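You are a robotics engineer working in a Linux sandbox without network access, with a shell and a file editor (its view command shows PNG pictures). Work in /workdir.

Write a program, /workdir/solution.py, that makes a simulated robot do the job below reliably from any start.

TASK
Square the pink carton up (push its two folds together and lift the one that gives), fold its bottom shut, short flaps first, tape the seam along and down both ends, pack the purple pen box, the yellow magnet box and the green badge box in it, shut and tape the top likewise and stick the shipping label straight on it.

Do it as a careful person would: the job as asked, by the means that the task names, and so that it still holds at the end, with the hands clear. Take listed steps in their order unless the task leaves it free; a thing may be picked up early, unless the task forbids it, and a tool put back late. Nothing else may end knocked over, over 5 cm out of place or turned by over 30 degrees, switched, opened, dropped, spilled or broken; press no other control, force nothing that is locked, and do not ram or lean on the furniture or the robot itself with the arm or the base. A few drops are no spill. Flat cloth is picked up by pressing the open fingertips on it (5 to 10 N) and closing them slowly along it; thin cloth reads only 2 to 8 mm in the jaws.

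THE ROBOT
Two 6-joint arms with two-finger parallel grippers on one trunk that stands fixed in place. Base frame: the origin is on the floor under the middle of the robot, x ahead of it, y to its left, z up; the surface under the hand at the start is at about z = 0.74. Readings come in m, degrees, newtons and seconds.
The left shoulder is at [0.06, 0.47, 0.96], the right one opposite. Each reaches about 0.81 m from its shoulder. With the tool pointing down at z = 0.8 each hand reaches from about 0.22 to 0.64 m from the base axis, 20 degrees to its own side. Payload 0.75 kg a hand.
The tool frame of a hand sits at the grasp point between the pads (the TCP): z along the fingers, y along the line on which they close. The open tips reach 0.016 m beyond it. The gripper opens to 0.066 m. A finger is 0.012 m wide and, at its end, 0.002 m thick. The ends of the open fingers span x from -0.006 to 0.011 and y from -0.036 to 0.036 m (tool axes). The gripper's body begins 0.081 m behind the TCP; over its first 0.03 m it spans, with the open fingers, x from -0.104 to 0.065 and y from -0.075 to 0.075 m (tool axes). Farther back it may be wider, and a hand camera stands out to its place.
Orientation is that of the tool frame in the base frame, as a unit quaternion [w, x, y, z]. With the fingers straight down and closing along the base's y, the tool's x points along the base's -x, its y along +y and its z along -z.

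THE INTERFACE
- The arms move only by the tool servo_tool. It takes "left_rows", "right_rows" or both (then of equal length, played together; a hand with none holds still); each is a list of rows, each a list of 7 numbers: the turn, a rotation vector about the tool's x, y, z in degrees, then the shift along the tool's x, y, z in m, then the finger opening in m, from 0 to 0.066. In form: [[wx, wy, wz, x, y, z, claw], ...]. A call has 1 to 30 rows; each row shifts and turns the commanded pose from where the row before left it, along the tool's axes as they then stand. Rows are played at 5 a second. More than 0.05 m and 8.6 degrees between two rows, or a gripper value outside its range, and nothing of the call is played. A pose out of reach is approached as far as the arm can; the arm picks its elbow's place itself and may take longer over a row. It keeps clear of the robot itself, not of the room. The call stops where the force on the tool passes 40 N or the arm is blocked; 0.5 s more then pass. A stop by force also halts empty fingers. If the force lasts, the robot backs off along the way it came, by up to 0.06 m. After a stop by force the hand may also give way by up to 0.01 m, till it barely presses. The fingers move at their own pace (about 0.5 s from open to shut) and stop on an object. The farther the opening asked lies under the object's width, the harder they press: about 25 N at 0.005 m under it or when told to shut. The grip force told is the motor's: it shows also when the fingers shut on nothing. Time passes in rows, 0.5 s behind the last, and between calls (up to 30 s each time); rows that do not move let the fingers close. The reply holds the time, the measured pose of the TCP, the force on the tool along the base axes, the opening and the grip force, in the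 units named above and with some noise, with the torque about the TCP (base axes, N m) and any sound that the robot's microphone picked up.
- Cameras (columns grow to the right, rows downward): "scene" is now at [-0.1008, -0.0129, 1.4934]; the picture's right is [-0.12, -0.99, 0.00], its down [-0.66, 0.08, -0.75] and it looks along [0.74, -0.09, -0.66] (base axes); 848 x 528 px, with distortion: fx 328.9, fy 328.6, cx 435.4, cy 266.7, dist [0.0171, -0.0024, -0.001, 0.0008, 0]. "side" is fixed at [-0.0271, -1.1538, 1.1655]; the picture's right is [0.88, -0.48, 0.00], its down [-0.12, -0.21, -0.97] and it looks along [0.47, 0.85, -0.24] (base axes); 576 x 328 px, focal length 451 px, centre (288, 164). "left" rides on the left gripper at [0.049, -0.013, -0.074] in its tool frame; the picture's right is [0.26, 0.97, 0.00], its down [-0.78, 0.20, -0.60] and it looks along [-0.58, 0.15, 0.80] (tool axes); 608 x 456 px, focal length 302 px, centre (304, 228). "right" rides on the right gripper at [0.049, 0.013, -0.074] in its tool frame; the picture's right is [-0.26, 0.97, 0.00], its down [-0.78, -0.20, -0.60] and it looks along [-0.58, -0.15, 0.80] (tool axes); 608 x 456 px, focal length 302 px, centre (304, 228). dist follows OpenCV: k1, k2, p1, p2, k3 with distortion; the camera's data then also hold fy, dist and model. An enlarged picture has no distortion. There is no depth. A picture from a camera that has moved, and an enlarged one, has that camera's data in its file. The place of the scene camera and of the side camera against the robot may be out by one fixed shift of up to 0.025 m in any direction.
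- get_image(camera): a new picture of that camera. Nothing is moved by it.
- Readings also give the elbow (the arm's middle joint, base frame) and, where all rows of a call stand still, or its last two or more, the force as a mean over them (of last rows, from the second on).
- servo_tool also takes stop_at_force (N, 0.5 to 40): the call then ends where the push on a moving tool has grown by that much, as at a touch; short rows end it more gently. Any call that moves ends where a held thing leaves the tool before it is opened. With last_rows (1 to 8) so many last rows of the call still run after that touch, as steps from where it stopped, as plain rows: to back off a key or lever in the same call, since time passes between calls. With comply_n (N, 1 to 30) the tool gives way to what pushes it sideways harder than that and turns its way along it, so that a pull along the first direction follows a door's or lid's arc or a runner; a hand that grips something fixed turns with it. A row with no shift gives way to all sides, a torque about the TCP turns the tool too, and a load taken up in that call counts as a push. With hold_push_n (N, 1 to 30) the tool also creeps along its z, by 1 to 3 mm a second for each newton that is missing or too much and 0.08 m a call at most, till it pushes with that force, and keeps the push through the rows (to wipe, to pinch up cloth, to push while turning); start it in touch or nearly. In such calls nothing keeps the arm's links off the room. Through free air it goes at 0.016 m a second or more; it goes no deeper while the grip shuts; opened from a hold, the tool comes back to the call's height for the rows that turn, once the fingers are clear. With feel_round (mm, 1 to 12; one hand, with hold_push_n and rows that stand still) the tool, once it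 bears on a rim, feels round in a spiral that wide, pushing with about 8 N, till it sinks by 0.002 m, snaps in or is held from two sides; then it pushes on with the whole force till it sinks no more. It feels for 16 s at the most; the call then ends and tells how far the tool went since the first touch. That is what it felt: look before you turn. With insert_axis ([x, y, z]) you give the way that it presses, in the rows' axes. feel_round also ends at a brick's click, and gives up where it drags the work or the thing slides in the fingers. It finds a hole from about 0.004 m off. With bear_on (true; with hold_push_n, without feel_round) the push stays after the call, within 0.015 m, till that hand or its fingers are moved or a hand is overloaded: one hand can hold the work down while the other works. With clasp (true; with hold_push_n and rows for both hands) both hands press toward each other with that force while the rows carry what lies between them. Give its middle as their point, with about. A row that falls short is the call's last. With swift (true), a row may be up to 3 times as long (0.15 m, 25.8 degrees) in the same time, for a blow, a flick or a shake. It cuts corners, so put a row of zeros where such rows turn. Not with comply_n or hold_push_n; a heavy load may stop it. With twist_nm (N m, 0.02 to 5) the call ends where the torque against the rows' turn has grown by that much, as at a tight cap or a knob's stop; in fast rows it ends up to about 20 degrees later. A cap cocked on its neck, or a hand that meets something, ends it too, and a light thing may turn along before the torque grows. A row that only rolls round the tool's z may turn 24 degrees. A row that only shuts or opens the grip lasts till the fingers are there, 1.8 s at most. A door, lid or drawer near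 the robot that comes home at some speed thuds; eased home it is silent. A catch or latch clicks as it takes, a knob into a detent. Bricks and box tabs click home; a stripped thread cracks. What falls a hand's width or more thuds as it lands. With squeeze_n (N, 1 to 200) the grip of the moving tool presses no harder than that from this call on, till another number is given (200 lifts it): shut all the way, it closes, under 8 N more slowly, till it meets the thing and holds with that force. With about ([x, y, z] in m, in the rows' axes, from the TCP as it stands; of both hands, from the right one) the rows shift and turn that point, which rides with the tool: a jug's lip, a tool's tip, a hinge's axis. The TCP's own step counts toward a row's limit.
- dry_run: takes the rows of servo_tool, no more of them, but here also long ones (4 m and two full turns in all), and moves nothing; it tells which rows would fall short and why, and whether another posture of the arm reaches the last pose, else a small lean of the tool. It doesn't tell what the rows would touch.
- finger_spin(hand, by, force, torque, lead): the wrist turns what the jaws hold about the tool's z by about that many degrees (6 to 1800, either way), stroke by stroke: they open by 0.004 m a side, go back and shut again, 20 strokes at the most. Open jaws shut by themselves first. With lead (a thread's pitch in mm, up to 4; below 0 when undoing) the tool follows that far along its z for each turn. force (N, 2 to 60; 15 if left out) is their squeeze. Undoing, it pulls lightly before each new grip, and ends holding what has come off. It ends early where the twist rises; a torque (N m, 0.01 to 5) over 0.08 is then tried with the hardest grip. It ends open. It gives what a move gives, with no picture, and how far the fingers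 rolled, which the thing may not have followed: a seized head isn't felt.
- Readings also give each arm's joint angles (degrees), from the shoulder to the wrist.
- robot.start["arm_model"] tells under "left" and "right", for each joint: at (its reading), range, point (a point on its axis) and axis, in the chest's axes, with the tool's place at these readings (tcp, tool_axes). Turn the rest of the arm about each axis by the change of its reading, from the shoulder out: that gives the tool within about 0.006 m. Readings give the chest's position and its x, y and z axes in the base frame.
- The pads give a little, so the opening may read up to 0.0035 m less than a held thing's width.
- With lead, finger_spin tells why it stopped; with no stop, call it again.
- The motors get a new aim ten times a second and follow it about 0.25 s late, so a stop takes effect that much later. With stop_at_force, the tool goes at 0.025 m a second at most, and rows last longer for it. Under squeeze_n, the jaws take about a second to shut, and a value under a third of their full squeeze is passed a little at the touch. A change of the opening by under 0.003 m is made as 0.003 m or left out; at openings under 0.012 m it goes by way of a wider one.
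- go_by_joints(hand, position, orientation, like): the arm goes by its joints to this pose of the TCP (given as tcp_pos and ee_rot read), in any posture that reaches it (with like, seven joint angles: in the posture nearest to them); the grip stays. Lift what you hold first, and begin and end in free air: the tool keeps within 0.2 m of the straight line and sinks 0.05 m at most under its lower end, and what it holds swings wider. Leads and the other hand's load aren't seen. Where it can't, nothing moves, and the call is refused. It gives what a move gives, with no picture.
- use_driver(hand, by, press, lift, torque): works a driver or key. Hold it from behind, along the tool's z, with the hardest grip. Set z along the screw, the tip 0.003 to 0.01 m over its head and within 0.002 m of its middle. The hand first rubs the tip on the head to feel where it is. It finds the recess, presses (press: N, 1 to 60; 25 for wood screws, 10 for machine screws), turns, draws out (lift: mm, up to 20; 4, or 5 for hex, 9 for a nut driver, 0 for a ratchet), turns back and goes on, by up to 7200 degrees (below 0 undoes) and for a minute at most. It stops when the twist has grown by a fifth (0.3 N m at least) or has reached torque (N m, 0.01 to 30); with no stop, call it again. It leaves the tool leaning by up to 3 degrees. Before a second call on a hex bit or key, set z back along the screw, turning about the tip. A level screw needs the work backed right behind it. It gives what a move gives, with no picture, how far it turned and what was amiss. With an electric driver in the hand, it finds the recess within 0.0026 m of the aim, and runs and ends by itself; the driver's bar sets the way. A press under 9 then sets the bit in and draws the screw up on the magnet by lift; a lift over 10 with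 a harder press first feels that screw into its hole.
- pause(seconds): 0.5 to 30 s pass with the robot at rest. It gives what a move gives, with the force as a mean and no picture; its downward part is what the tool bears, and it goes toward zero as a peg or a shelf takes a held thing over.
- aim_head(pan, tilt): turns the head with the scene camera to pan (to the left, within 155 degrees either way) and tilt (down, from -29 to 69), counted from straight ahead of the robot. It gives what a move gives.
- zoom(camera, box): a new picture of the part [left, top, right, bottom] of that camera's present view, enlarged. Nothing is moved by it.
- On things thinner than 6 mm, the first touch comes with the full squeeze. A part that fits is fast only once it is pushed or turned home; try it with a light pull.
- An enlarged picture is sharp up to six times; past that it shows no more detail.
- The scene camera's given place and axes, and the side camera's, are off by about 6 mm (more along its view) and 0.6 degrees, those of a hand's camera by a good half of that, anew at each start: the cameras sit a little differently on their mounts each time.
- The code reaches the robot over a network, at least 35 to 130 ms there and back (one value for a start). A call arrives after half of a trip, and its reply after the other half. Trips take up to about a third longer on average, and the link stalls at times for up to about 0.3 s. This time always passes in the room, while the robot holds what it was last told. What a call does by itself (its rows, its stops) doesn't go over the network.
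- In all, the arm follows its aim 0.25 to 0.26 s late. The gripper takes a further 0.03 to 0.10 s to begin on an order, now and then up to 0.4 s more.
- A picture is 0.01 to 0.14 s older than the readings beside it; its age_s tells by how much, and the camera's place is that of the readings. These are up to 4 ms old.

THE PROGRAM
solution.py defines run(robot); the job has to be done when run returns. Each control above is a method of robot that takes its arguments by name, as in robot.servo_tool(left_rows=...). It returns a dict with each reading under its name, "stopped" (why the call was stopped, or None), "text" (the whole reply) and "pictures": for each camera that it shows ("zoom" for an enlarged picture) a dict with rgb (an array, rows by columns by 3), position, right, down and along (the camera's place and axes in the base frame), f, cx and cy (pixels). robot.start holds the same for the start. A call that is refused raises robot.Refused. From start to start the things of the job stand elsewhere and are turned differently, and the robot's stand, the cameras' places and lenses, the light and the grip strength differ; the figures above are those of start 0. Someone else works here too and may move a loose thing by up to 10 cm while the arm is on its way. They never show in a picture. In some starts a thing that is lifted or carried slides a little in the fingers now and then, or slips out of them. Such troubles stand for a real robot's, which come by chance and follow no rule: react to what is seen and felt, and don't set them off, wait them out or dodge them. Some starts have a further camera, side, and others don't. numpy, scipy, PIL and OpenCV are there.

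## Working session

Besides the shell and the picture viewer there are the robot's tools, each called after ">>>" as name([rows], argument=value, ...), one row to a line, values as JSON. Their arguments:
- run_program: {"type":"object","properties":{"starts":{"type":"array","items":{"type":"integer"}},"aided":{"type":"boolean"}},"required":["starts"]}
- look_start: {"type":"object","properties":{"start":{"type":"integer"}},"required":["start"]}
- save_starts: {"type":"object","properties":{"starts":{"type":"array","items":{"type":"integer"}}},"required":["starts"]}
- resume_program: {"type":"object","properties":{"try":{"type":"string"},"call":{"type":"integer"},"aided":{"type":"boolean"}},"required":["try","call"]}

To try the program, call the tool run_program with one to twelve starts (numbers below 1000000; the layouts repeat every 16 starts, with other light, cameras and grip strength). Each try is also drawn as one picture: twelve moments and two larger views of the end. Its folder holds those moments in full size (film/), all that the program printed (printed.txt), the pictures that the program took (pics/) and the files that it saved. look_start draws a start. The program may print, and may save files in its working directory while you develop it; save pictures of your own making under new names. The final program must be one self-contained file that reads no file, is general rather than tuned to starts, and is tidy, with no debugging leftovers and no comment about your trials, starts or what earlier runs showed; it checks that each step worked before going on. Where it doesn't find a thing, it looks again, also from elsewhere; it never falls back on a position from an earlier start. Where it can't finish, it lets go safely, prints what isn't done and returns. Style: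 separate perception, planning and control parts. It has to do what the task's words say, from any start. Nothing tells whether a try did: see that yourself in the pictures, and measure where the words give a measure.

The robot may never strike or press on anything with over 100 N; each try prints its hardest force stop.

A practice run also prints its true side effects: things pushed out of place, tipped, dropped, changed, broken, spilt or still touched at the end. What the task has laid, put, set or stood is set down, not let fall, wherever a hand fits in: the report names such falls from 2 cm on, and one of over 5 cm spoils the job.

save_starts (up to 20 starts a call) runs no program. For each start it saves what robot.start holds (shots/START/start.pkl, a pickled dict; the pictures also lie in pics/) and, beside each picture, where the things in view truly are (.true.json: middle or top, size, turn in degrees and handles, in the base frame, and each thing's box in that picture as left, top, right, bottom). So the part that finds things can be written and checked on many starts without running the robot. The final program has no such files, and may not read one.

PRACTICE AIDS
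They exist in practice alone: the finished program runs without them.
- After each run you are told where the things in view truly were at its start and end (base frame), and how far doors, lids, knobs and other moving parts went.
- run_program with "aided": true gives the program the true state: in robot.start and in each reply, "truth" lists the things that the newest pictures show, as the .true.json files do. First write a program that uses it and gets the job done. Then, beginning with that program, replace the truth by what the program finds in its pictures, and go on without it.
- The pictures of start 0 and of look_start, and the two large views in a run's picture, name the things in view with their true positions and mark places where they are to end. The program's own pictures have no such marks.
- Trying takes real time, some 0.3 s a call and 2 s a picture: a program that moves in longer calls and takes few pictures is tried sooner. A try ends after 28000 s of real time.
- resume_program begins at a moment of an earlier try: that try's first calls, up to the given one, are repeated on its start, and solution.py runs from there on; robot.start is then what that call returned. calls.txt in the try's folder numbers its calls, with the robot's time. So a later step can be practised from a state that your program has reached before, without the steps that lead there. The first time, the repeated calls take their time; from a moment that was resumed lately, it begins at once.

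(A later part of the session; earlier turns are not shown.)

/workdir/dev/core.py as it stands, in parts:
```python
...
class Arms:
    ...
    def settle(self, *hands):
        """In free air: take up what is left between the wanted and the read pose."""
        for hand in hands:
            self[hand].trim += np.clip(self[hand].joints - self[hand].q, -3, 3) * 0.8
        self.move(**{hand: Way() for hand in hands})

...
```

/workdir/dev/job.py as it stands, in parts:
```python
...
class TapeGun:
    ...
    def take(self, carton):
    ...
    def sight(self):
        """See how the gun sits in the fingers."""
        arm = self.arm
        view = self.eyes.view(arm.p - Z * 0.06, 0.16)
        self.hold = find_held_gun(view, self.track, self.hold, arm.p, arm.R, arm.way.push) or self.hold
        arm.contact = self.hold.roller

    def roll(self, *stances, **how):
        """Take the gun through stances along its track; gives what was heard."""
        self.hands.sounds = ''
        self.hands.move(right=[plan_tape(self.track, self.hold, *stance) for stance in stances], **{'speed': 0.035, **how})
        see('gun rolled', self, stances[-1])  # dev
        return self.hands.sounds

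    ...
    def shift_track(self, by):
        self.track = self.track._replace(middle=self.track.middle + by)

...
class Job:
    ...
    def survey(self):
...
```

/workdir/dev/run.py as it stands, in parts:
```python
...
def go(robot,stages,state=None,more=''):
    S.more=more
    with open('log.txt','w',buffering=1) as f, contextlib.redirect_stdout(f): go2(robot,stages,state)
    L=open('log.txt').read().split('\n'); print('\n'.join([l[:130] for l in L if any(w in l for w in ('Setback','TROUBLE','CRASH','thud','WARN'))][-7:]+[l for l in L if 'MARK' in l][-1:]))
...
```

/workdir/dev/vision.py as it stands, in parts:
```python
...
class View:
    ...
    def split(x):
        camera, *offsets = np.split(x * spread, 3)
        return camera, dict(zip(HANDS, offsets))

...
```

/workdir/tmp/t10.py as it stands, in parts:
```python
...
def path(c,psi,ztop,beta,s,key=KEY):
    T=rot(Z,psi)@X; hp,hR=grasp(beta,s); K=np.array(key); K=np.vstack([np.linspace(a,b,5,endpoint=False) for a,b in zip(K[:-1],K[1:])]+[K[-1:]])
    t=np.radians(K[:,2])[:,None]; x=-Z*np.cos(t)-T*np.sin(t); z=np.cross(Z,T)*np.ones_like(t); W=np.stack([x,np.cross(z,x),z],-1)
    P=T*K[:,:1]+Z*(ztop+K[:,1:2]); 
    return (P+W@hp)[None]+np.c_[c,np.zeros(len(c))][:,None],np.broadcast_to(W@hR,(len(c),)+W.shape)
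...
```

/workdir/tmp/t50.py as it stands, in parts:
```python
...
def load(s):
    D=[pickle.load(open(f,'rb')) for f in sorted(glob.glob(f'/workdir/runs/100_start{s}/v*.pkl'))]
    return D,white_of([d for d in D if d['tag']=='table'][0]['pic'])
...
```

```bash
cd /workdir; for r in 113_start37 113_start38 113_start39 115_start42 115_start45 115_start46 115_start47 116_start43; do echo == $r; grep -E "roll \(|NOTE" runs/$r/log.txt | grep -A14 -m1 "roll (0.162" | cut -c1-165; done
```

```text
== 113_start37
   roll (0.162,-0.044,-15) miss [-3  1  6] track [ 0 -5  0] F [-3 -2 -4] gap 22 call 217 true [157   6 -41] tilt -14 roll -3 mv [ 2 -1]
   roll (0.162,-0.044,-15) miss [-2 -1 -1] track [ 0 -5  0] F [ 0 -1 -6] gap 22 call 220 true [159  -4 -48] tilt -14 roll -1 mv [ 2 -1]
   NOTE rip, rip
   roll (0.136,-0.011,-22,-5,2) miss [-11   5   1] track [ 0 -5  0] F [-1 -2 -4] gap 24 call 223 true [136   5 -24] tilt -16 roll 0 mv [-2 -1]
   roll (0.134,0.03,-5,-1,-0.5) miss [-7  4  1] track [ 0 -5  0] F [ 5  2 -5] gap 22 call 225 true [122   0  24] tilt -5 roll -0 mv [ 1 -1]
   roll (0.10800000000000001,0.028,9.90909090909091,-0.5,0,0.0) miss [-5  3  1] track [0 0 0] F [ 3  2 -4] gap 22 call 227 true [107   5  23] tilt 11 roll -0 mv [ 1 
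   NOTE rip
   roll (0.1,0.012,15.90909090909091,-0.5,6,0.0) miss [-1  2  5] track [0 0 0] F [2 3 3] gap 22 call 230 true [101   2  10] tilt 18 roll -0 mv [ 1 -1]
   NOTE rip, rip
   roll (0.065,0.012,21.21212121212121,0,6) miss [ 1 -2 -1] track [0 0 5] F [2 2 0] gap 22 call 233 true [68 -3 10] tilt 22 roll 0 mv [ 1 -1]
   NOTE rip
   roll (0.03,0.012,26.85714285714286,0,6) miss [ 2 -3  0] track [0 0 5] F [2 3 1] gap 22 call 235 true [32 -3 10] tilt 27 roll 1 mv [ 1 -1]
   NOTE rip
   roll (-0.01,0.012,34.285714285714285,0,6) miss [0 0 0] track [0 0 5] F [2 2 0] gap 22 call 239 true [-9  0 10] tilt 34 roll 0 mv [1 0]
   NOTE rip, rip
== 113_start38
   roll (0.162,-0.044,-15) miss [-4  3  2] track [ 0 -5  0] F [-4 -2 -4] gap 22 call 223 true [166   3 -45] tilt -15 roll -3 mv [-9 -4]
   roll (0.162,-0.044,-15) miss [-2  2  1] track [ 0 -5  0] F [-3 -2 -4] gap 22 call 226 true [167   3 -46] tilt -15 roll -2 mv [-9 -4]
   NOTE rip, rip
   roll (0.136,-0.011,-22,-5,2) miss [-10   4  -5] track [ 0 -5  0] F [ 0 -3 -2] gap 23 call 229 true [136  11 -23] tilt -21 roll -2 mv [-12  -4]
   roll (0.134,0.03,-5,-1,-0.5) miss [-7  3 -4] track [ 0 -5  0] F [ 3  2 -4] gap 22 call 231 true [130   9  21] tilt -6 roll -2 mv [-9 -4]
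   roll (0.10800000000000001,0.028,9.90909090909091,-0.5,0,0.0) miss [-4  3 -3] track [0 0 0] F [ 3  3 -3] gap 22 call 233 true [112  14  21] tilt 10 roll -3 mv [-9 
   NOTE rip
   roll (0.1,0.012,15.90909090909091,-0.5,6,0.0) miss [1 2 2] track [0 0 0] F [3 2 4] gap 22 call 236 true [109   7  11] tilt 18 roll -1 mv [-9 -5]
   NOTE rip
   roll (0.065,0.012,21.21212121212121,0,6) miss [5 0 2] track [0 0 0] F [2 2 3] gap 22 call 238 true [77  4 11] tilt 23 roll -0 mv [-9 -5]
   NOTE rip
   roll (0.03,0.012,26.85714285714286,0,6) miss [5 0 1] track [0 0 0] F [2 2 1] gap 22 call 240 true [37  5 10] tilt 27 roll -1 mv [-9 -5]
   NOTE rip, rip
   roll (-0.01,0.012,34.285714285714285,0,6) miss [3 1 0] track [0 0 2] F [2 2 2] gap 22 call 245 true [-6  9 11] tilt 34 roll -1 mv [-9 -5]
   NOTE rip
== 113_start39
   roll (0.162,-0.044,-15) miss [-3  3  3] track [ 0 -5  0] F [-3 -2 -4] gap 22 call 231 true [167  13 -45] tilt -14 roll -4 mv [-5  4]
   roll (0.162,-0.044,-15) miss [-3  1  1] track [ 0 -5  0] F [-3 -3 -4] gap 22 call 234 true [167   8 -48] tilt -14 roll -2 mv [-5  4]
   NOTE rip, rip
   roll (0.136,-0.011,-22,-5,2) miss [-8  4 -3] track [ 0 -5  0] F [ 2 -2 -3] gap 22 call 237 true [135  16 -21] tilt -21 roll -3 mv [-9  4]
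   roll (0.134,0.03,-5,-1,-0.5) miss [-5  4 -3] track [ 0 -5  0] F [ 3  2 -5] gap 22 call 239 true [135  16  21] tilt -5 roll -4 mv [-6  5]
   roll (0.10800000000000001,0.028,9.90909090909091,-0.5,0,0.0) miss [-1  3 -4] track [0 0 0] F [ 3  3 -4] gap 22 call 241 true [120  19  20] tilt 12 roll -3 mv [-6 
   NOTE rip
   roll (0.1,0.012,15.90909090909091,-0.5,6,0.0) miss [3 0 1] track [0 0 0] F [3 3 3] gap 22 call 244 true [115   6  11] tilt 19 roll -1 mv [-6  5]
   NOTE rip
   roll (0.065,0.012,21.21212121212121,0,6) miss [ 8 -1  0] track [0 0 0] F [2 2 2] gap 22 call 246 true [84  5 10] tilt 24 roll -1 mv [-6  5]
   NOTE rip
   roll (0.03,0.012,26.85714285714286,0,6) miss [ 6 -1  0] track [0 0 0] F [3 2 3] gap 22 call 248 true [45  5 11] tilt 29 roll -1 mv [-6  5]
   NOTE rip
   roll (-0.01,0.012,34.285714285714285,0,6) miss [6 1 2] track [0 0 0] F [2 3 1] gap 22 call 252 true [ 1  4 11] tilt 35 roll -1 mv [-6  5]
   NOTE rip, rip
== 115_start42
   roll (0.162,-0.044,-15) miss [1 2 3] track [ 0 -5  0] F [-4 -3 -4] gap 22 call 217 
   roll (0.162,-0.044,-15) miss [-1  3  2] track [ 0 -5  0] F [-4 -2 -3] gap 22 call 219 
   NOTE rip
   roll (0.136,-0.011,-22,-5,2) miss [-15   4  -3] track [ 0 -5  0] F [ 0 -2 -4] gap 24 call 221 
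   roll (0.134,0.03,-5,-1,-0.5) miss [-4  2 -5] track [ 0 -5  0] F [ 4  3 -4] gap 22 call 222 
   roll (0.10800000000000001,0.028,9.90909090909091,-0.5,0,0.0) miss [-1  2 -3] track [0 0 0] F [ 2  3 -5] gap 22 call 223 
   NOTE snap, rip
   roll (0.1,0.012,15.90909090909091,-0.5,6,0.0) miss [2 0 1] track [0 0 0] F [2 2 5] gap 22 call 225 
   NOTE rip
   roll (0.162,-0.044,-15) miss [-2  2  4] track [ 0 -5  0] F [-4 -3 -4] gap 22 call 271 
   roll (0.162,-0.044,-15) miss [-2  2  4] track [ 0 -5  0] F [-3 -1 -4] gap 22 call 273 
   roll (0.136,-0.011,-22,-5,2) miss [-16   5  -3] track [ 0 -5  0] F [-1 -2 -3] gap 24 call 275 
   roll (0.162,-0.02,-15) miss [ 1 -3  2] track [ 0 -5  0] F [-3 -2 -4] gap 22 call 276 
   roll (0.162,-0.044,-15) miss [3 0 3] track [-7 -5  0] F [ 1  0 -3] gap 22 call 277 
   roll (0.162,-0.044,-15) miss [-1  0 -4] track [-7 -5  0] F [-2 -1 -6] gap 22 call 279 
== 115_start45
   roll (0.162,-0.044,-15) miss [-2  3  1] track [ 0 -5  0] F [-4 -3 -3] gap 22 call 234 
   roll (0.162,-0.044,-15) miss [-3  5  3] track [ 0 -5  0] F [-4 -2 -5] gap 22 call 236 
   NOTE rip, rip
   roll (0.136,-0.011,-22,-5,2) miss [-9  2 -5] track [ 0 -5  0] F [ 1 -2 -4] gap 23 call 238 
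   roll (0.134,0.03,-5,-1,-0.5) miss [-5  1 -5] track [ 0 -5  0] F [ 4  2 -4] gap 22 call 239 
   roll (0.10800000000000001,0.028,9.90909090909091,-0.5,0,0.0) miss [-2 -3 -6] track [0 0 0] F [ 3  3 -4] gap 22 call 240 
   NOTE rip
   roll (0.1,0.012,15.90909090909091,-0.5,6,0.0) miss [ 1 -4 -2] track [0 0 0] F [3 2 4] gap 22 call 242 
   NOTE rip
   roll (0.065,0.012,21.21212121212121,0,6) miss [ 5 -6 -2] track [0 0 0] F [3 2 3] gap 22 call 243 
   NOTE rip
   roll (0.03,0.012,26.85714285714286,0,6) miss [ 7 -5 -2] track [0 0 0] F [2 2 3] gap 22 call 244 
   NOTE rip, rip
   roll (-0.01,0.012,34.285714285714285,0,6) miss [ 6 -5 -1] track [0 0 0] F [1 2 3] gap 22 call 247 
   NOTE rip
== 115_start46
   roll (0.162,-0.044,-15) miss [0 1 2] track [ 0 -5  0] F [-3 -2 -4] gap 22 call 298 
   roll (0.162,-0.044,-15) miss [-1  0 -1] track [ 0 -5  0] F [-3 -2 -3] gap 22 call 300 
   NOTE rip, rip
   roll (0.136,-0.011,-22,-5,2) miss [-9  4 -2] track [ 0 -5  0] F [ 0 -3 -3] gap 22 call 302 
   roll (0.134,0.03,-5,-1,-0.5) miss [-5  4 -2] track [ 0 -5  0] F [ 5  3 -3] gap 22 call 303 
   roll (0.10800000000000001,0.028,9.90909090909091,-0.5,0,0.0) miss [-1  2 -2] track [0 0 0] F [ 3  2 -5] gap 22 call 304 
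   NOTE rip
   roll (0.1,0.012,15.90909090909091,-0.5,6,0.0) miss [3 1 2] track [0 0 0] F [2 2 3] gap 22 call 306 
   NOTE rip
   roll (0.065,0.012,21.21212121212121,0,6) miss [ 6  0 -1] track [0 0 2] F [3 3 1] gap 22 call 308 
   NOTE rip
   roll (0.03,0.012,26.85714285714286,0,6) miss [ 5 -2 -1] track [0 0 2] F [2 3 1] gap 22 call 309 
   NOTE rip
   roll (-0.01,0.012,34.285714285714285,0,6) miss [4 0 0] track [0 0 2] F [2 3 1] gap 22 call 312 
   NOTE rip, rip
== 115_start47
   roll (0.162,-0.044,-15) miss [-3  2  3] track [ 0 -5  0] F [-4 -2 -4] gap 22 call 247 
   roll (0.162,-0.044,-15) miss [-4  4  3] track [ 0 -5  0] F [ 1  2 -3] gap 22 call 249 
   NOTE rip, rip
   roll (0.136,-0.011,-22,-5,2) miss [-8  3 -5] track [ 0 -5  0] F [ 0 -2 -4] gap 22 call 251 
   roll (0.134,0.03,-5,-1,-0.5) miss [-2  1 -4] track [ 0 -5  0] F [ 3  2 -5] gap 22 call 252 
   roll (0.10800000000000001,0.028,9.90909090909091,-0.5,0,0.0) miss [ 0  0 -4] track [0 0 0] F [ 2  3 -5] gap 22 call 253 
   NOTE rip
   roll (0.1,0.012,15.90909090909091,-0.5,6,0.0) miss [ 1 -2 -4] track [0 0 0] F [3 2 2] gap 22 call 255 
   NOTE rip, rip
   roll (0.065,0.012,21.21212121212121,0,6) miss [ 8 -4 -1] track [ 0  0 -4] F [3 2 2] gap 22 call 257 
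   NOTE rip
   roll (0.03,0.012,26.85714285714286,0,6) miss [ 7 -2  0] track [ 0  0 -4] F [2 2 3] gap 22 call 258 
   NOTE rip
   NOTE rip
   roll (-0.01,0.012,34.285714285714285,0,6) miss [ 8 -2  0] track [ 0  0 -4] F [3 1 3] gap 22 call 261 
== 116_start43
   roll (0.162,-0.042,-15) miss [-4  3  5] track [ 0 -5  0] F [-4 -2 -3] gap 22 34N call 281 true [167   5 -42] tilt -14 roll -4 mv [1 1]
   roll (0.156,-0.042,-30) miss [-3  1  5] track [ 0 -5  0] F [-4 -3 -4] gap 22 33N call 284 true [158   2 -41] tilt -30 roll -2 mv [1 1]
   roll (0.136,-0.046,-32,-4.6,2.2) miss [ -7   1 -12] track [ 0 -5  0] F [ 7  1 -5] gap 22 33N call 287 true [137   3 -65] tilt -31 roll -1 mv [0 1]
   roll (0.131,-0.046,-32,-4.6,2.2) miss [ -2   1 -11] track [ 0 -5  0] F [ 9  1 -4] gap 22 34N call 289 true [136   5 -65] tilt -30 roll -2 mv [0 1]
   roll (0.126,-0.046,-32,-4.6,2.2) miss [ -2   2 -11] track [ 0 -5  0] F [10  3 -4] gap 23 33N call 291 true [135   9 -69] tilt -29 roll -3 mv [0 1]
   roll (0.121,-0.046,-32,-4.6,2.2) miss [ -2   0 -12] track [ 0 -5  0] F [ 9  2 -5] gap 23 33N call 293 true [137   7 -75] tilt -26 roll -3 mv [0 1]
   roll (0.162,-0.042,-15) miss [-5  2  5] track [ 0 -5  0] F [-4 -4 -4] gap 22 33N call 340 true [165   5 -41] tilt -15 roll -4 mv [1 1]
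   roll (0.156,-0.042,-30) miss [-2  1  5] track [ 0 -5  0] F [-4 -3 -4] gap 22 32N call 343 true [158   2 -41] tilt -30 roll -3 mv [1 1]
   roll (0.136,-0.046,-32,-4.6,2.2) miss [ -5   1 -10] track [ 0 -5  0] F [ 8  2 -5] gap 22 33N call 346 true [138   3 -62] tilt -31 roll -2 mv [0 1]
   roll (0.131,-0.046,-32,-4.6,2.2) miss [-4  0 -9] track [ 0 -5  0] F [ 9  2 -4] gap 22 33N call 348 true [137   3 -64] tilt -30 roll -2 mv [0 1]
   roll (0.126,-0.046,-32,-4.6,2.2) miss [-2  0 -9] track [ 0 -5  0] F [ 8  1 -5] gap 23 33N call 350 true [137   6 -69] tilt -28 roll -3 mv [0 1]
   roll (0.121,-0.046,-32,-4.6,2.2) miss [-2  0 -9] track [ 0 -5  0] F [ 8  2 -4] gap 23 33N call 352 true [136   8 -72] tilt -27 roll -4 mv [0 1]
   NOTE rip
   NOTE rip
   roll (0.162,-0.042,-15) miss [-2  2  2] track [ 0 -5  0] F [-4 -2 -4] gap 22 33N call 410 true [166  -8 -43] tilt -14 roll 0 mv [2 2]
```

```bash
cd /workdir; cat dev/gunx.py; ls runs/117_start42 runs/117_start42/pics | head -60
```

```text
from bot import *
from geo import *
def gunname(b): return [n for n in b.tr if 'gun' in n][0]
def inhand(b):
    t=b.tr[gunname(b)]; R=b.ori('right'); p=b.pos('right')
    c=R.T@(t['centre']-p); h=R.T@(t['handles'][0]-p)
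    d=c-h; x=unit(d+Y*0.0175); y=unit(-Y+x*x[1]); G=np.column_stack([x,y,np.cross(x,y)])
    return h+G@[0.235,-0.033,0],G
def truegun(b,T):
    """roller, tilt; assumes the gun's plane is upright"""
    t=b.tr[gunname(b)]; c=np.array(t['centre']); h=np.array(t['handles'][0]); d=c-h
    tilt=np.degrees(np.arctan2(-d@T,-d[2])-np.arctan2(0.0175,0.0935))
    x=unit(d)*1.0; z=unit(np.cross(np.cross(d,np.cross(Z,T)),d)); x=rot(z,-np.degrees(np.arctan2(0.0175,0.0935)))@x; y=np.cross(z,x)
    return h+x*0.235-y*0.033,tilt,np.degrees(np.arcsin(z[2]))
def handfor(gp,gR,P,T,tilt):
    """hand pose with roller at P, travel T, handle leaning forward by tilt"""
    x=-Z*np.cos(np.radians(tilt))-T*np.sin(np.radians(tilt)); z=np.cross(Z,T); W=np.column_stack([x,np.cross(z,x),z])
    R=W@gR.T; return P-R@gp,R
def roller(b,gp): return b.pos('right')+b.ori('right')@gp
def grasp(beta,xg=-0.2,depth=0.004):
    b=np.radians(beta); z=np.array([np.cos(b),0,-np.sin(b)]); x=np.array([np.sin(b),0,np.cos(b)])
    return np.array([xg,0.033,0])+z*depth,frame(z,x=x)
runs/117_start42:
calls.txt
film
film.png
log.txt
pics
printed.txt
solution.py
v221.pkl
v223.pkl
v231.pkl
v232.pkl
v234.pkl
v237.pkl
v239.pkl
v241.pkl
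v243.pkl

runs/117_start42/pics:
258_zoom.json
258_zoom.png
259_zoom.json
259_zoom.png
261_zoom.json
261_zoom.png
270_zoom.json
270_zoom.png
271_zoom.json
271_zoom.png
273_zoom.json
273_zoom.png
276_zoom.json
276_zoom.png
279_zoom.json
279_zoom.png
281_zoom.json
281_zoom.png
283_zoom.json
283_zoom.png
```

```bash
cd /workdir; grep -n -E "roll \(|NOTE|Setback|TROUBLE|gun laid" runs/116_start43/log.txt | cut -c1-150 | head -70; grep -n -E "roll \(|NOTE|Setback|TROUBLE|gun laid" runs/116_start44/log.txt | cut -c1-150 | head -20
```

```text
74:Setback: stopped in row 16 (right hand): the held thing left the tool; the commanded pose is now the measured one
86:   gun laid      R [ 396 -551  752] miss [ 0  0 -1] F [-1  0  1] gap 21.7 call 249
106:   roll (0.162,-0.042,-15) miss [-4  3  5] track [ 0 -5  0] F [-4 -2 -3] gap 22 34N call 281 true [167   5 -42] tilt -14 roll -4 mv [1 1]
108:   roll (0.156,-0.042,-30) miss [-3  1  5] track [ 0 -5  0] F [-4 -3 -4] gap 22 33N call 284 true [158   2 -41] tilt -30 roll -2 mv [1 1]
109:   roll (0.136,-0.046,-32,-4.6,2.2) miss [ -7   1 -12] track [ 0 -5  0] F [ 7  1 -5] gap 22 33N call 287 true [137   3 -65] tilt -31 roll -1 mv [0
110:   roll (0.131,-0.046,-32,-4.6,2.2) miss [ -2   1 -11] track [ 0 -5  0] F [ 9  1 -4] gap 22 34N call 289 true [136   5 -65] tilt -30 roll -2 mv [0
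111:   roll (0.126,-0.046,-32,-4.6,2.2) miss [ -2   2 -11] track [ 0 -5  0] F [10  3 -4] gap 23 33N call 291 true [135   9 -69] tilt -29 roll -3 mv [0
112:   roll (0.121,-0.046,-32,-4.6,2.2) miss [ -2   0 -12] track [ 0 -5  0] F [ 9  2 -5] gap 23 33N call 293 true [137   7 -75] tilt -26 roll -3 mv [0
113:   gun laid      R [ 433 -543  748] miss [ 1  0 -1] F [1 1 4] gap 21.7 call 302
114:Setback: the tape does not take on the far end
140:   roll (0.162,-0.042,-15) miss [-5  2  5] track [ 0 -5  0] F [-4 -4 -4] gap 22 33N call 340 true [165   5 -41] tilt -15 roll -4 mv [1 1]
142:   roll (0.156,-0.042,-30) miss [-2  1  5] track [ 0 -5  0] F [-4 -3 -4] gap 22 32N call 343 true [158   2 -41] tilt -30 roll -3 mv [1 1]
143:   roll (0.136,-0.046,-32,-4.6,2.2) miss [ -5   1 -10] track [ 0 -5  0] F [ 8  2 -5] gap 22 33N call 346 true [138   3 -62] tilt -31 roll -2 mv [0
144:   roll (0.131,-0.046,-32,-4.6,2.2) miss [-4  0 -9] track [ 0 -5  0] F [ 9  2 -4] gap 22 33N call 348 true [137   3 -64] tilt -30 roll -2 mv [0 1]
145:   roll (0.126,-0.046,-32,-4.6,2.2) miss [-2  0 -9] track [ 0 -5  0] F [ 8  1 -5] gap 23 33N call 350 true [137   6 -69] tilt -28 roll -3 mv [0 1]
146:   roll (0.121,-0.046,-32,-4.6,2.2) miss [-2  0 -9] track [ 0 -5  0] F [ 8  2 -4] gap 23 33N call 352 true [136   8 -72] tilt -27 roll -4 mv [0 1]
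147:   NOTE rip
148:   NOTE rip
149:   gun laid      R [ 432 -542  749] miss [ 0  0 -1] F [3 1 2] gap 21.6 call 361
150:Setback: the tape does not take on the far end
179:   roll (0.162,-0.042,-15) miss [-2  2  2] track [ 0 -5  0] F [-4 -2 -4] gap 22 33N call 410 true [166  -8 -43] tilt -14 roll 0 mv [2 2]
181:   roll (0.156,-0.042,-30) miss [-2  2  4] track [ 0 -5  0] F [-5 -2 -4] gap 22 33N call 413 true [158  -4 -41] tilt -30 roll -1 mv [2 2]
182:   roll (0.136,-0.046,-32,-4.6,2.2) miss [ -5   0 -13] track [ 0 -5  0] F [ 8  1 -4] gap 22 33N call 416 true [135  -7 -62] tilt -32 roll 1 mv [1 
183:   roll (0.131,-0.046,-32,-4.6,2.2) miss [ -5   1 -13] track [ 0 -5  0] F [10  3 -5] gap 23 34N call 418 true [137  -5 -70] tilt -29 roll 1 mv [1 
184:   roll (0.126,-0.046,-32,-4.6,2.2) miss [ -1  -1 -11] track [ 0 -5  0] F [ 9  1 -5] gap 23 33N call 420 true [136  -2 -70] tilt -28 roll -1 mv [1
185:   roll (0.121,-0.046,-32,-4.6,2.2) miss [ -1  -1 -11] track [ 0 -5  0] F [ 9  2 -4] gap 23 33N call 422 true [136  -2 -74] tilt -26 roll -1 mv [1
186:   gun laid      R [ 435 -543  751] miss [2 0 2] F [-1  2  9] gap 21.7 call 431
187:Setback: the tape does not take on the far end
213:   roll (0.162,-0.042,-15) miss [-3  2  5] track [ 0 -5  0] F [-4 -3 -4] gap 22 33N call 469 true [168   7 -41] tilt -14 roll -4 mv [1 1]
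215:   roll (0.156,-0.042,-30) miss [-4 -1  5] track [ 0 -5  0] F [-4 -2 -3] gap 22 33N call 472 true [158  -1 -42] tilt -30 roll -2 mv [1 1]
216:   roll (0.136,-0.046,-32,-4.6,2.2) miss [ -4   2 -10] track [ 0 -5  0] F [ 7  1 -5] gap 22 33N call 475 true [136   3 -61] tilt -32 roll -1 mv [0
217:   roll (0.131,-0.046,-32,-4.6,2.2) miss [ -2   2 -10] track [ 0 -5  0] F [ 8  2 -5] gap 22 32N call 477 true [136   8 -62] tilt -30 roll -3 mv [0
218:   roll (0.126,-0.046,-32,-4.6,2.2) miss [ -2   1 -11] track [ 0 -5  0] F [10  1 -6] gap 23 33N call 479 true [135  12 -69] tilt -28 roll -5 mv [1
219:   roll (0.121,-0.046,-32,-4.6,2.2) miss [ -1   1 -10] track [ 0 -5  0] F [ 9  2 -3] gap 23 33N call 481 true [136  14 -71] tilt -26 roll -5 mv [0
220:   gun laid      R [ 434 -542  749] miss [1 1 0] F [1 2 4] gap 21.7 call 490
221:Setback: the tape does not take on the far end
228:TROUBLE seal the seam is not taped
78:   roll (0.162,-0.042,-15) miss [-3  4  4] track [ 0 -5  0] F [-4 -2 -4] gap 22 30N call 232 true [153   8 -34] tilt -15 roll -3 mv [-1 -2]
80:   roll (0.156,-0.042,-30) miss [-2  2  5] track [ 0 -5  0] F [-5 -2 -4] gap 22 30N call 235 true [148  -3 -33] tilt -30 roll -0 mv [-1 -2]
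81:   roll (0.136,-0.046,-32,-4.6,2.2) miss [ -3   2 -10] track [ 0 -5  0] F [11  1 -4] gap 22 32N call 238 true [136   4 -59] tilt -32 roll -1 mv [-9
82:   roll (0.131,-0.046,-32,-4.6,2.2) miss [ -4   1 -11] track [ 0 -5  0] F [ 8  1 -5] gap 23 33N call 240 true [136   2 -65] tilt -30 roll -0 mv [-9
83:   roll (0.126,-0.046,-32,-4.6,2.2) miss [ -2   1 -10] track [ 0 -5  0] F [10  4 -5] gap 23 32N call 242 true [138   2 -70] tilt -27 roll -0 mv [-9
84:   roll (0.121,-0.046,-32,-4.6,2.2) miss [  1   0 -10] track [ 0 -5  0] F [ 8  1 -4] gap 24 33N call 244 true [136   2 -71] tilt -27 roll -1 mv [-9
85:   gun laid      R [ 484 -488  749] miss [0 1 0] F [1 1 5] gap 21.6 call 253
86:Setback: the tape does not take on the far end
112:   roll (0.162,-0.042,-15) miss [0 3 2] track [ 0 -5  0] F [-4 -3 -5] gap 22 33N call 291 true [157   0 -37] tilt -16 roll -1 mv [-1 -1]
114:   roll (0.156,-0.042,-30) miss [0 1 0] track [ 0 -5  0] F [-4 -3 -4] gap 22 32N call 294 true [150  -3 -37] tilt -31 roll -1 mv [-1 -1]
115:   roll (0.136,-0.046,-32,-4.6,2.2) miss [ -2   0 -11] track [ 0 -5  0] F [10  2 -5] gap 22 33N call 297 true [137   1 -59] tilt -33 roll -0 mv [-
116:   roll (0.131,-0.046,-32,-4.6,2.2) miss [ -2   1 -12] track [ 0 -5  0] F [10  3 -4] gap 23 33N call 299 true [138   1 -65] tilt -30 roll 0 mv [-1
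117:   roll (0.126,-0.046,-32,-4.6,2.2) miss [ 0  1 -9] track [ 0 -5  0] F [11  2 -4] gap 23 33N call 301 true [138   3 -65] tilt -29 roll -0 mv [-10 
118:   roll (0.121,-0.046,-32,-4.6,2.2) miss [ -1   0 -10] track [ 0 -5  0] F [ 8  0 -4] gap 24 33N call 303 true [137   4 -70] tilt -27 roll -1 mv [-
119:   gun laid      R [ 484 -489  748] miss [ 0  1 -1] F [1 1 4] gap 21.6 call 312
120:Setback: the tape does not take on the far end
149:   roll (0.162,-0.042,-15) miss [-3  3  4] track [ 0 -5  0] F [-4 -3 -4] gap 22 31N call 361 true [153  -3 -36] tilt -16 roll -0 mv [0 1]
151:   roll (0.156,-0.042,-30) miss [-1  1  4] track [ 0 -5  0] F [-5 -3 -4] gap 22 30N call 364 true [148  -4 -33] tilt -31 roll -1 mv [0 1]
152:   roll (0.136,-0.046,-32,-4.6,2.2) miss [ -3   1 -12] track [ 0 -5  0] F [10  2 -5] gap 22 32N call 367 true [136  -4 -62] tilt -31 roll 1 mv [-8
153:   roll (0.131,-0.046,-32,-4.6,2.2) miss [ -2   2 -12] track [ 0 -5  0] F [10  1 -4] gap 23 34N call 369 true [138  -1 -67] tilt -29 roll 0 mv [-8
```

```bash
cd /workdir; sed -n 225,240p runs/117_start42/calls.txt | cut -c1-250; grep -l "roll (0.1" runs/*/log.txt | tr '\n' ' '
```

```text
225 349.0 s servo_tool
226 350.5 s servo_tool
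227 352.0 s servo_tool
228 357.2 s servo_tool
229 361.4 s servo_tool
230 363.9 s servo_tool
231 364.0 s zoom
232 364.1 s zoom
233 366.5 s servo_tool
234 366.6 s zoom
235 367.6 s servo_tool
236 369.4 s servo_tool
237 369.4 s zoom
238 371.5 s servo_tool
239 371.5 s zoom
240 373.6 s servo_tool
runs/101_start32/log.txt runs/103_start32/log.txt runs/105_start32/log.txt runs/108_start33/log.txt runs/108_start36/log.txt runs/109_start34/log.txt runs/109_start37/log.txt runs/110_start37/log.txt runs/111_start34/log.txt runs/111_start37/log.txt runs/113_start37/log.txt runs/113_start38/log.txt runs/113_start39/log.txt runs/115_start42/log.txt runs/115_start44/log.txt runs/115_start45/log.txt runs/115_start46/log.txt runs/115_start47/log.txt runs/116_start42/log.txt runs/116_start43/log.txt runs/116_start44/log.txt runs/117_start42/log.txt 
```

```bash
cd /workdir; for r in 101_start32 103_start32 108_start33 115_start42 115_start44; do echo == $r;  grep -E "roll \(|NOTE|Setback" runs/$r/log.txt | cut -c1-150 | head -${N:-12}; done; echo; grep -E "roll \(|NOTE|Setback" runs/115_start42/log.txt | cut -c1-150 | sed -n 12,80p
```

```text
== 101_start32
   roll (0.162,-0.045,-15) miss [-4  1  3] track [0 0 0] F [-4 -2 -4] gap 22 call 219 true [148  13 -40] tilt -17 roll -4 mv [12  1]
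   NOTE rip, rip
   roll (0.136,-0.02,-14,-3.7,-1.5) miss [ 1  2 -3] track [0 0 0] F [ 6 -1 -6] gap 23 call 222 true [136  15 -30] tilt -15 roll -4 mv [4 0]
   roll (0.097,0.012,15,-0.5,6) miss [-4  4  5] track [0 0 0] F [2 2 5] gap 22 call 225 true [80 16 11] tilt 12 roll -4 mv [12  0]
   NOTE snap, rip, rip
   roll (0.04,0.012,25,0,6) miss [6 0 2] track [0 0 5] F [2 2 2] gap 22 call 228 true [37 12 11] tilt 23 roll -3 mv [12 -1]
   NOTE rip
   NOTE snap
Setback: the tape has snapped
   roll (0.162,-0.045,-15) miss [-6  3  1] track [0 0 0] F [-3 -3 -4] gap 22 call 275 true [144   8 -36] tilt -18 roll -2 mv [12  1]
   NOTE rip, rip
   roll (0.136,-0.02,-14,-3.7,-1.5) miss [ 0  3 -5] track [0 0 0] F [ 5  0 -6] gap 23 call 278 true [135  11 -28] tilt -16 roll -3 mv [5 0]
== 103_start32
   roll (0.162,-0.047,-15) miss [-1  4  5] track [0 0 0] F [-3 -2 -5] gap 22 call 217 true [151  19 -43] tilt -16 roll -5 mv [14  0]
   roll (0.162,-0.047,-15) miss [-2  5  2] track [0 0 0] F [-3 -1 -4] gap 22 call 220 true [149   7 -47] tilt -16 roll -1 mv [14  0]
   NOTE rip, rip
   roll (0.136,-0.022,-14,-3.7,-1.5) miss [-1  3 -1] track [0 0 0] F [ 4  0 -7] gap 23 call 223 true [137   5 -34] tilt -14 roll -1 mv [6 0]
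   roll (0.136,-0.003,-13,-3.7,-1.5) miss [-3  4 -2] track [0 0 0] F [ 5  0 -7] gap 23 call 225 true [135   5 -15] tilt -13 roll -1 mv [6 0]
   roll (0.136,0.012,-10,-2.5,-1.5) miss [-11   6   4] track [0 0 0] F [ 6  2 -4] gap 23 call 227 true [133   8   2] tilt -9 roll -1 mv [6 0]
   NOTE rip
   roll (0.106,0.012,15,-0.5,6) miss [1 0 5] track [0 0 0] F [1 2 6] gap 22 call 229 true [105   4  11] tilt 16 roll -2 mv [13  2]
   NOTE rip, rip
   roll (0.04,0.012,25,0,6) miss [ 6 -4  0] track [0 0 5] F [2 2 4] gap 22 call 233 true [42 -8 11] tilt 25 roll 1 mv [13  2]
   NOTE rip, rip
   roll (-0.03,0.012,38,0,6) miss [ 5 -3  2] track [0 0 5] F [2 2 3] gap 22 call 238 true [-30  -7  10] tilt 37 roll 1 mv [13  2]
== 108_start33
   roll (0.162,-0.044,-15) miss [-2  2  3] track [ 0 -5  0] F [-4 -3 -3] gap 22 call 200 
   roll (0.162,-0.044,-15) miss [-4  4 -3] track [ 0 -5  0] F [-1 -1 -5] gap 22 call 202 
   NOTE rip
   roll (0.136,-0.015,-14,-3.7,-1.5) miss [-4  4  2] track [ 0 -5  0] F [ 5  0 -6] gap 22 call 204 
   roll (0.134,0.03,-5,-1,-0.5) miss [-4  1  0] track [ 0 -5  0] F [ 4  3 -4] gap 22 call 205 
   roll (0.11399999999999999,0.028,9.0,-0.5,0,0.0) miss [-2  2  0] track [0 0 0] F [ 3  2 -4] gap 22 call 206 
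   roll (0.106,0.012,15.0,-0.5,6,0.0) miss [ 1 -2 -5] track [0 0 0] F [ 4  3 -1] gap 22 call 208 
   NOTE rip
   roll (0.11399999999999999,0.028,9.0,-0.5,0,0) miss [-2  1  4] track [0 0 0] F [-3 -2 -5] gap 22 call 209 
   roll (0.106,0.012,15.0,-0.5,8,0) miss [ 2 -3 -5] track [0 0 0] F [3 2 2] gap 22 call 211 
   NOTE rip
   roll (0.068,0.012,20.757575757575758,0,6) miss [ 3 -3 -1] track [ 0  0 -5] F [2 2 0] gap 22 call 213 
== 115_start42
   roll (0.162,-0.044,-15) miss [1 2 3] track [ 0 -5  0] F [-4 -3 -4] gap 22 call 217 
   roll (0.162,-0.044,-15) miss [-1  3  2] track [ 0 -5  0] F [-4 -2 -3] gap 22 call 219 
   NOTE rip
   roll (0.136,-0.011,-22,-5,2) miss [-15   4  -3] track [ 0 -5  0] F [ 0 -2 -4] gap 24 call 221 
   roll (0.134,0.03,-5,-1,-0.5) miss [-4  2 -5] track [ 0 -5  0] F [ 4  3 -4] gap 22 call 222 
   roll (0.10800000000000001,0.028,9.90909090909091,-0.5,0,0.0) miss [-1  2 -3] track [0 0 0] F [ 2  3 -5] gap 22 call 223 
   NOTE snap, rip
   roll (0.1,0.012,15.90909090909091,-0.5,6,0.0) miss [2 0 1] track [0 0 0] F [2 2 5] gap 22 call 225 
   NOTE rip
Setback: the tape has torn
   roll (0.162,-0.044,-15) miss [-2  2  4] track [ 0 -5  0] F [-4 -3 -4] gap 22 call 271 
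   roll (0.162,-0.044,-15) miss [-2  2  4] track [ 0 -5  0] F [-3 -1 -4] gap 22 call 273 
== 115_start44
   roll (0.162,-0.044,-15) miss [-2  4  3] track [ 0 -5  0] F [-4 -3 -4] gap 22 call 231 
   roll (0.162,-0.044,-15) miss [-4  5  2] track [ 0 -5  0] F [-2 -1 -6] gap 22 call 233 
   NOTE rip, rip
   roll (0.136,-0.011,-22,-5,2) miss [-7  2 -1] track [ 0 -5  0] F [ 2 -2 -4] gap 23 call 235 
   roll (0.134,0.03,-5,-1,-0.5) miss [-4  1 -4] track [ 0 -5  0] F [ 6  3 -4] gap 22 call 236 
   roll (0.10800000000000001,0.028,9.90909090909091,-0.5,0,0.0) miss [-2 -1 -4] track [0 0 0] F [ 3  3 -4] gap 22 call 237 
   NOTE rip
   roll (0.1,0.012,15.90909090909091,-0.5,6,0.0) miss [ 1 -3 -2] track [0 0 0] F [3 4 2] gap 22 call 239 
   NOTE rip, rip
   roll (0.065,0.012,21.21212121212121,0,6) miss [ 5 -5 -2] track [0 0 0] F [2 3 2] gap 22 call 240 
   NOTE rip
   roll (0.03,0.012,26.85714285714286,0,6) miss [ 7 -4  1] track [ 0  0 -2] F [2 2 3] gap 22 call 242 

   roll (0.162,-0.044,-15) miss [-2  2  4] track [ 0 -5  0] F [-3 -1 -4] gap 22 call 273 
   roll (0.136,-0.011,-22,-5,2) miss [-16   5  -3] track [ 0 -5  0] F [-1 -2 -3] gap 24 call 275 
   roll (0.162,-0.02,-15) miss [ 1 -3  2] track [ 0 -5  0] F [-3 -2 -4] gap 22 call 276 
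   roll (0.162,-0.044,-15) miss [3 0 3] track [-7 -5  0] F [ 1  0 -3] gap 22 call 277 
   roll (0.162,-0.044,-15) miss [-1  0 -4] track [-7 -5  0] F [-2 -1 -6] gap 22 call 279 
   roll (0.136,-0.011,-22,-5,2) miss [-15   2  -1] track [-7 -5  0] F [ 0 -2 -4] gap 25 call 281 
   roll (0.162,-0.02,-15) miss [-1 -4  4] track [-7 -5  0] F [-3 -2 -5] gap 22 call 282 
   roll (0.162,-0.044,-15) miss [ 4 -4  4] track [-14  -5   0] F [ 0  0 -3] gap 22 call 283 
   roll (0.162,-0.044,-15) miss [ 3 -4 -2] track [-14  -5   0] F [-2 -1 -6] gap 22 call 285 
   NOTE rip
   roll (0.136,-0.011,-22,-5,2) miss [-16   8   0] track [-14  -5   0] F [ 0 -2 -4] gap 26 call 287 
   roll (0.134,0.03,-5,-1,-0.5) miss [-8  4  3] track [-14  -5   0] F [ 4  2 -3] gap 22 call 288 
   roll (0.10800000000000001,0.028,9.90909090909091,-0.5,0,0.0) miss [-5  2  0] track [-14   0   0] F [ 4  3 -4] gap 22 call 289 
   NOTE snap, rip
   roll (0.1,0.012,15.90909090909091,-0.5,6,0.0) miss [ 1  4 12] track [-14   0   0] F [0 0 5] gap 22 call 291 
   NOTE rip
Setback: the tape has torn
   roll (0.162,-0.044,-15) miss [-2  3  4] track [ 0 -5  0] F [-3 -3 -4] gap 22 call 337 
   roll (0.162,-0.044,-15) miss [-3  2  3] track [ 0 -5  0] F [-3 -2 -4] gap 22 call 339 
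   roll (0.136,-0.011,-22,-5,2) miss [-17   7  -4] track [ 0 -5  0] F [ 0 -2 -4] gap 24 call 341 
   roll (0.162,-0.02,-15) miss [ 2 -1  2] track [ 0 -5  0] F [-2 -2 -4] gap 22 call 342 
   roll (0.162,-0.044,-15) miss [ 6 -1  3] track [-7 -5  0] F [ 0  0 -2] gap 22 call 343 
   roll (0.162,-0.044,-15) miss [ 4 -2 -4] track [-7 -5  0] F [-1 -1 -5] gap 22 call 345 
   roll (0.136,-0.011,-22,-5,2) miss [-17   6  -1] track [-7 -5  0] F [ 0 -3 -5] gap 25 call 347 
   roll (0.162,-0.02,-15) miss [-3  1  2] track [-7 -5  0] F [-3 -2 -3] gap 22 call 348 
   roll (0.162,-0.044,-15) miss [0 1 6] track [-14  -5   0] F [ 0  1 -3] gap 22 call 349 
   roll (0.162,-0.044,-15) miss [-2 -1  0] track [-14  -5   0] F [-2 -2 -5] gap 22 call 351 
   NOTE rip
   roll (0.136,-0.011,-22,-5,2) miss [-16   6   1] track [-14  -5   0] F [ 0 -2 -4] gap 25 call 353 
   roll (0.134,0.03,-5,-1,-0.5) miss [-8  6 -1] track [-14  -5   0] F [ 4  2 -5] gap 22 call 354 
   roll (0.10800000000000001,0.028,9.90909090909091,-0.5,0,0.0) miss [-4  5 -2] track [-14   0   0] F [ 3  3 -3] gap 22 call 355 
   NOTE snap, rip
   roll (0.1,0.012,15.90909090909091,-0.5,6,0.0) miss [ 1  4 12] track [-14   0   0] F [2 2 7] gap 22 call 357 
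   NOTE snap
Setback: the tape has torn
   roll (0.162,-0.044,-15) miss [-1  3  4] track [ 0 -5  0] F [-3 -3 -3] gap 22 call 403 
   roll (0.162,-0.044,-15) miss [-4  6  3] track [ 0 -5  0] F [-3 -1 -4] gap 22 call 405 
   roll (0.136,-0.011,-22,-5,2) miss [-15   4  -2] track [ 0 -5  0] F [ 0 -2 -5] gap 24 call 407 
   roll (0.162,-0.02,-15) miss [ 0 -4  2] track [ 0 -5  0] F [-4 -2 -5] gap 22 call 408 
   roll (0.162,-0.044,-15) miss [ 2 -3  4] track [-7 -5  0] F [ 0  1 -2] gap 22 call 409 
   roll (0.162,-0.044,-15) miss [-1 -4 -2] track [-7 -5  0] F [-3 -2 -5] gap 22 call 411 
   roll (0.136,-0.011,-22,-5,2) miss [-14   5  -2] track [-7 -5  0] F [ 0 -2 -3] gap 24 call 413 
   roll (0.162,-0.02,-15) miss [ 2 -1  0] track [-7 -5  0] F [-3 -2 -3] gap 22 call 414 
   roll (0.162,-0.044,-15) miss [6 0 4] track [-14  -5   0] F [ 1  0 -3] gap 22 call 415 
   roll (0.162,-0.044,-15) miss [ 2 -1 -1] track [-14  -5   0] F [-2 -2 -5] gap 22 call 417 
   roll (0.136,-0.011,-22,-5,2) miss [-14   5   1] track [-14  -5   0] F [ 0 -2 -4] gap 25 call 419 
   roll (0.162,-0.02,-15) miss [1 0 2] track [-14  -5   0] F [-3 -2 -4] gap 22 call 420 
   roll (0.162,-0.044,-15) miss [3 0 5] track [-21  -5   0] F [ 1  1 -4] gap 22 call 421 
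   roll (0.162,-0.044,-15) miss [ 1 -1  1] track [-21  -5   0] F [-2 -2 -5] gap 22 call 423 
   NOTE rip
   roll (0.136,-0.011,-22,-5,2) miss [-14   7  -1] track [-21  -5   0] F [ 1 -2 -4] gap 26 call 425 
   NOTE rip
   roll (0.134,0.03,-5,-1,-0.5) miss [-5  5  1] track [-21  -5   0] F [ 3  3 -4] gap 22 call 426 
   roll (0.10800000000000001,0.028,9.90909090909091,-0.5,0,0.0) miss [-3  5  3] track [-21   0   0] F [ 2  3 -2] gap 22 call 427 
   NOTE rip
   roll (0.1,0.012,15.90909090909091,-0.5,6,0.0) miss [ 1  7 17] track [-21   0   0] F [0 2 9] gap 22 call 429 
   NOTE rip
   roll (0.065,0.012,21.21212121212121,0,6) miss [ 4 -3  0] track [-20   0  16] F [2 2 2] gap 22 call 432 
   NOTE rip
   roll (0.03,0.012,26.85714285714286,0,6) miss [ 1 -2 -1] track [-20   0  16] F [2 3 1] gap 22 call 433 
   NOTE rip
   roll (-0.01,0.012,34.285714285714285,0,6) miss [ 1 -3 -1] track [-20   0  16] F [1 3 0] gap 22 call 436 
   NOTE rip
   roll (-0.05,0.012,43.333333333333336,0,6) miss [-2 -1 -1] track [-20   0  16] F [ 1 -1  1] gap 22 call 437 
   NOTE rip, rip
   roll (-0.09,0.012,54.0,0,6) miss [-3  1 -2] track [-20   0  16] F [ 2 -2  0] gap 22 call 438 
   NOTE rip
   roll (-0.11,0.012,55,0,6) miss [-1 -1 -1] track [-20   0  14] F [ 2 -2  1] gap 22 call 440 
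   roll (-0.122,0.012,55,0,6) miss [ -9  -5 -13] track [-20   0  14] F [ 1 -2 -4] gap 22 call 441 
```

```bash
cd /workdir; cat > tmp/t95.py <<'F'
import sys,glob,pickle; sys.path.insert(0,'dev')
import job
seen={}
for f in sorted(glob.glob('runs/*/survey.pkl')):
    try: j=pickle.load(open(f,'rb'))['job']
    except Exception as e: continue
    seen[f.split('/')[1]]=[(j.hands[h].reading[h+'_finger_force'],round(j.hands[h].gap*1000,1)) for h in ('left','right')]
for k,v in seen.items(): print(k,v)
F
python3 tmp/t95.py; grep -h -o "finger_force[^,]*" runs/0[0-6]*/printed.txt | sort | uniq -c | head
```

```text
101_start32 [(25.6, 0.0), (25.7, 0.0)]
108_start33 [(26.1, 0.0), (23.3, 0.0)]
108_start36 [(26.0, 0.0), (25.8, 0.0)]
109_start34 [(25.8, 0.0), (25.5, 0.0)]
109_start37 [(23.5, 0.0), (22.6, 0.0)]
111_start34 [(26.3, 0.0), (25.6, 0.0)]
111_start37 [(23.3, 0.0), (22.1, 0.0)]
113_start37 [(0.0, 65.9), (0.0, 65.9)]
113_start38 [(0.1, 65.7), (0.1, 66.0)]
113_start39 [(0.0, 65.9), (0.1, 65.5)]
115_start42 [(0.1, 65.7), (0.0, 66.1)]
115_start43 [(0.1, 65.9), (0.1, 65.9)]
115_start44 [(0.1, 65.9), (0.0, 65.9)]
115_start45 [(0.1, 66.0), (0.0, 66.0)]
115_start46 [(0.1, 66.0), (0.1, 66.0)]
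115_start47 [(0.1, 66.0), (0.0, 66.0)]
116_start42 [(0.1, 65.7), (0.1, 66.1)]
116_start43 [(0.0, 65.9), (0.0, 65.9)]
116_start44 [(0.0, 65.9), (0.1, 65.9)]
      4 finger_force'
      4 finger_force: 0.0
      5 finger_force: 0.1
      2 finger_force: 0.2
      1 finger_force: 33.2
```

```bash
cd /workdir; ls runs/116_start42/*.pkl | grep -v "/v"; grep MARK runs/116_start42/log.txt; cat > solution.py <<'F'
import sys; sys.path.insert(0,'/workdir/dev')
from run import *
def exp(j):
    g=j.gun; g.take(j.carton)
    g.shift_track(-g.track.a*0.005)
    g.roll((0.162,-0.03,-15),speed=0.08); g.sight()
    for tilt,z,N,down,more in ((-33,-0.015,4.8,1.5,0),(-33,-0.01,4.8,1.5,0.008),(-33,-0.005,4.8,1.5,0.016),(-22,-0.02,5,1.5,0.008),(-22,-0.02,5,1.5,0.016),(-8,-0.03,5,1,0.016)):
        print('TRY',tilt,z,N,down,more)
        g.roll((0.156,z,tilt)); j.hands.settle('right')
        g.roll((0.144-more,z,tilt),(0.136-more,z,tilt,-N,down),speed=0.03,turn=20)
        g.roll((0.15,z+0.005,tilt),speed=0.03)
        g.roll((0.15,0.03,-15),speed=0.05)
        g.roll((0.19,0.05,-5),speed=0.05)
        g.roll((0.17,-0.02,-15),speed=0.08)
def run(robot): go(robot,[exp],'/workdir/runs/116_start42/long.pkl','gun')
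F
```

```text
runs/116_start42/clear_table.pkl
runs/116_start42/long.pkl
runs/116_start42/long2.pkl
runs/116_start42/long3.pkl
runs/116_start42/long4.pkl
runs/116_start42/long5.pkl
runs/116_start42/short.pkl
runs/116_start42/stand_up.pkl
runs/116_start42/survey.pkl
runs/116_start42/work.pkl
runs/116_start42/work2.pkl
runs/116_start42/work3.pkl
runs/116_start42/work4.pkl
runs/116_start42/work5.pkl
MARK survey call 63 t 64
MARK clear_table call 106 t 117
MARK stand_up call 162 t 205
MARK short call 190 t 278
MARK work call 203 t 303
MARK long call 220 t 342
MARK work2 call 262 t 407
MARK long2 call 279 t 447
MARK work3 call 321 t 513
MARK long3 call 338 t 552
MARK work4 call 382 t 620
MARK long4 call 399 t 660
MARK work5 call 454 t 750
MARK long5 call 471 t 788
```

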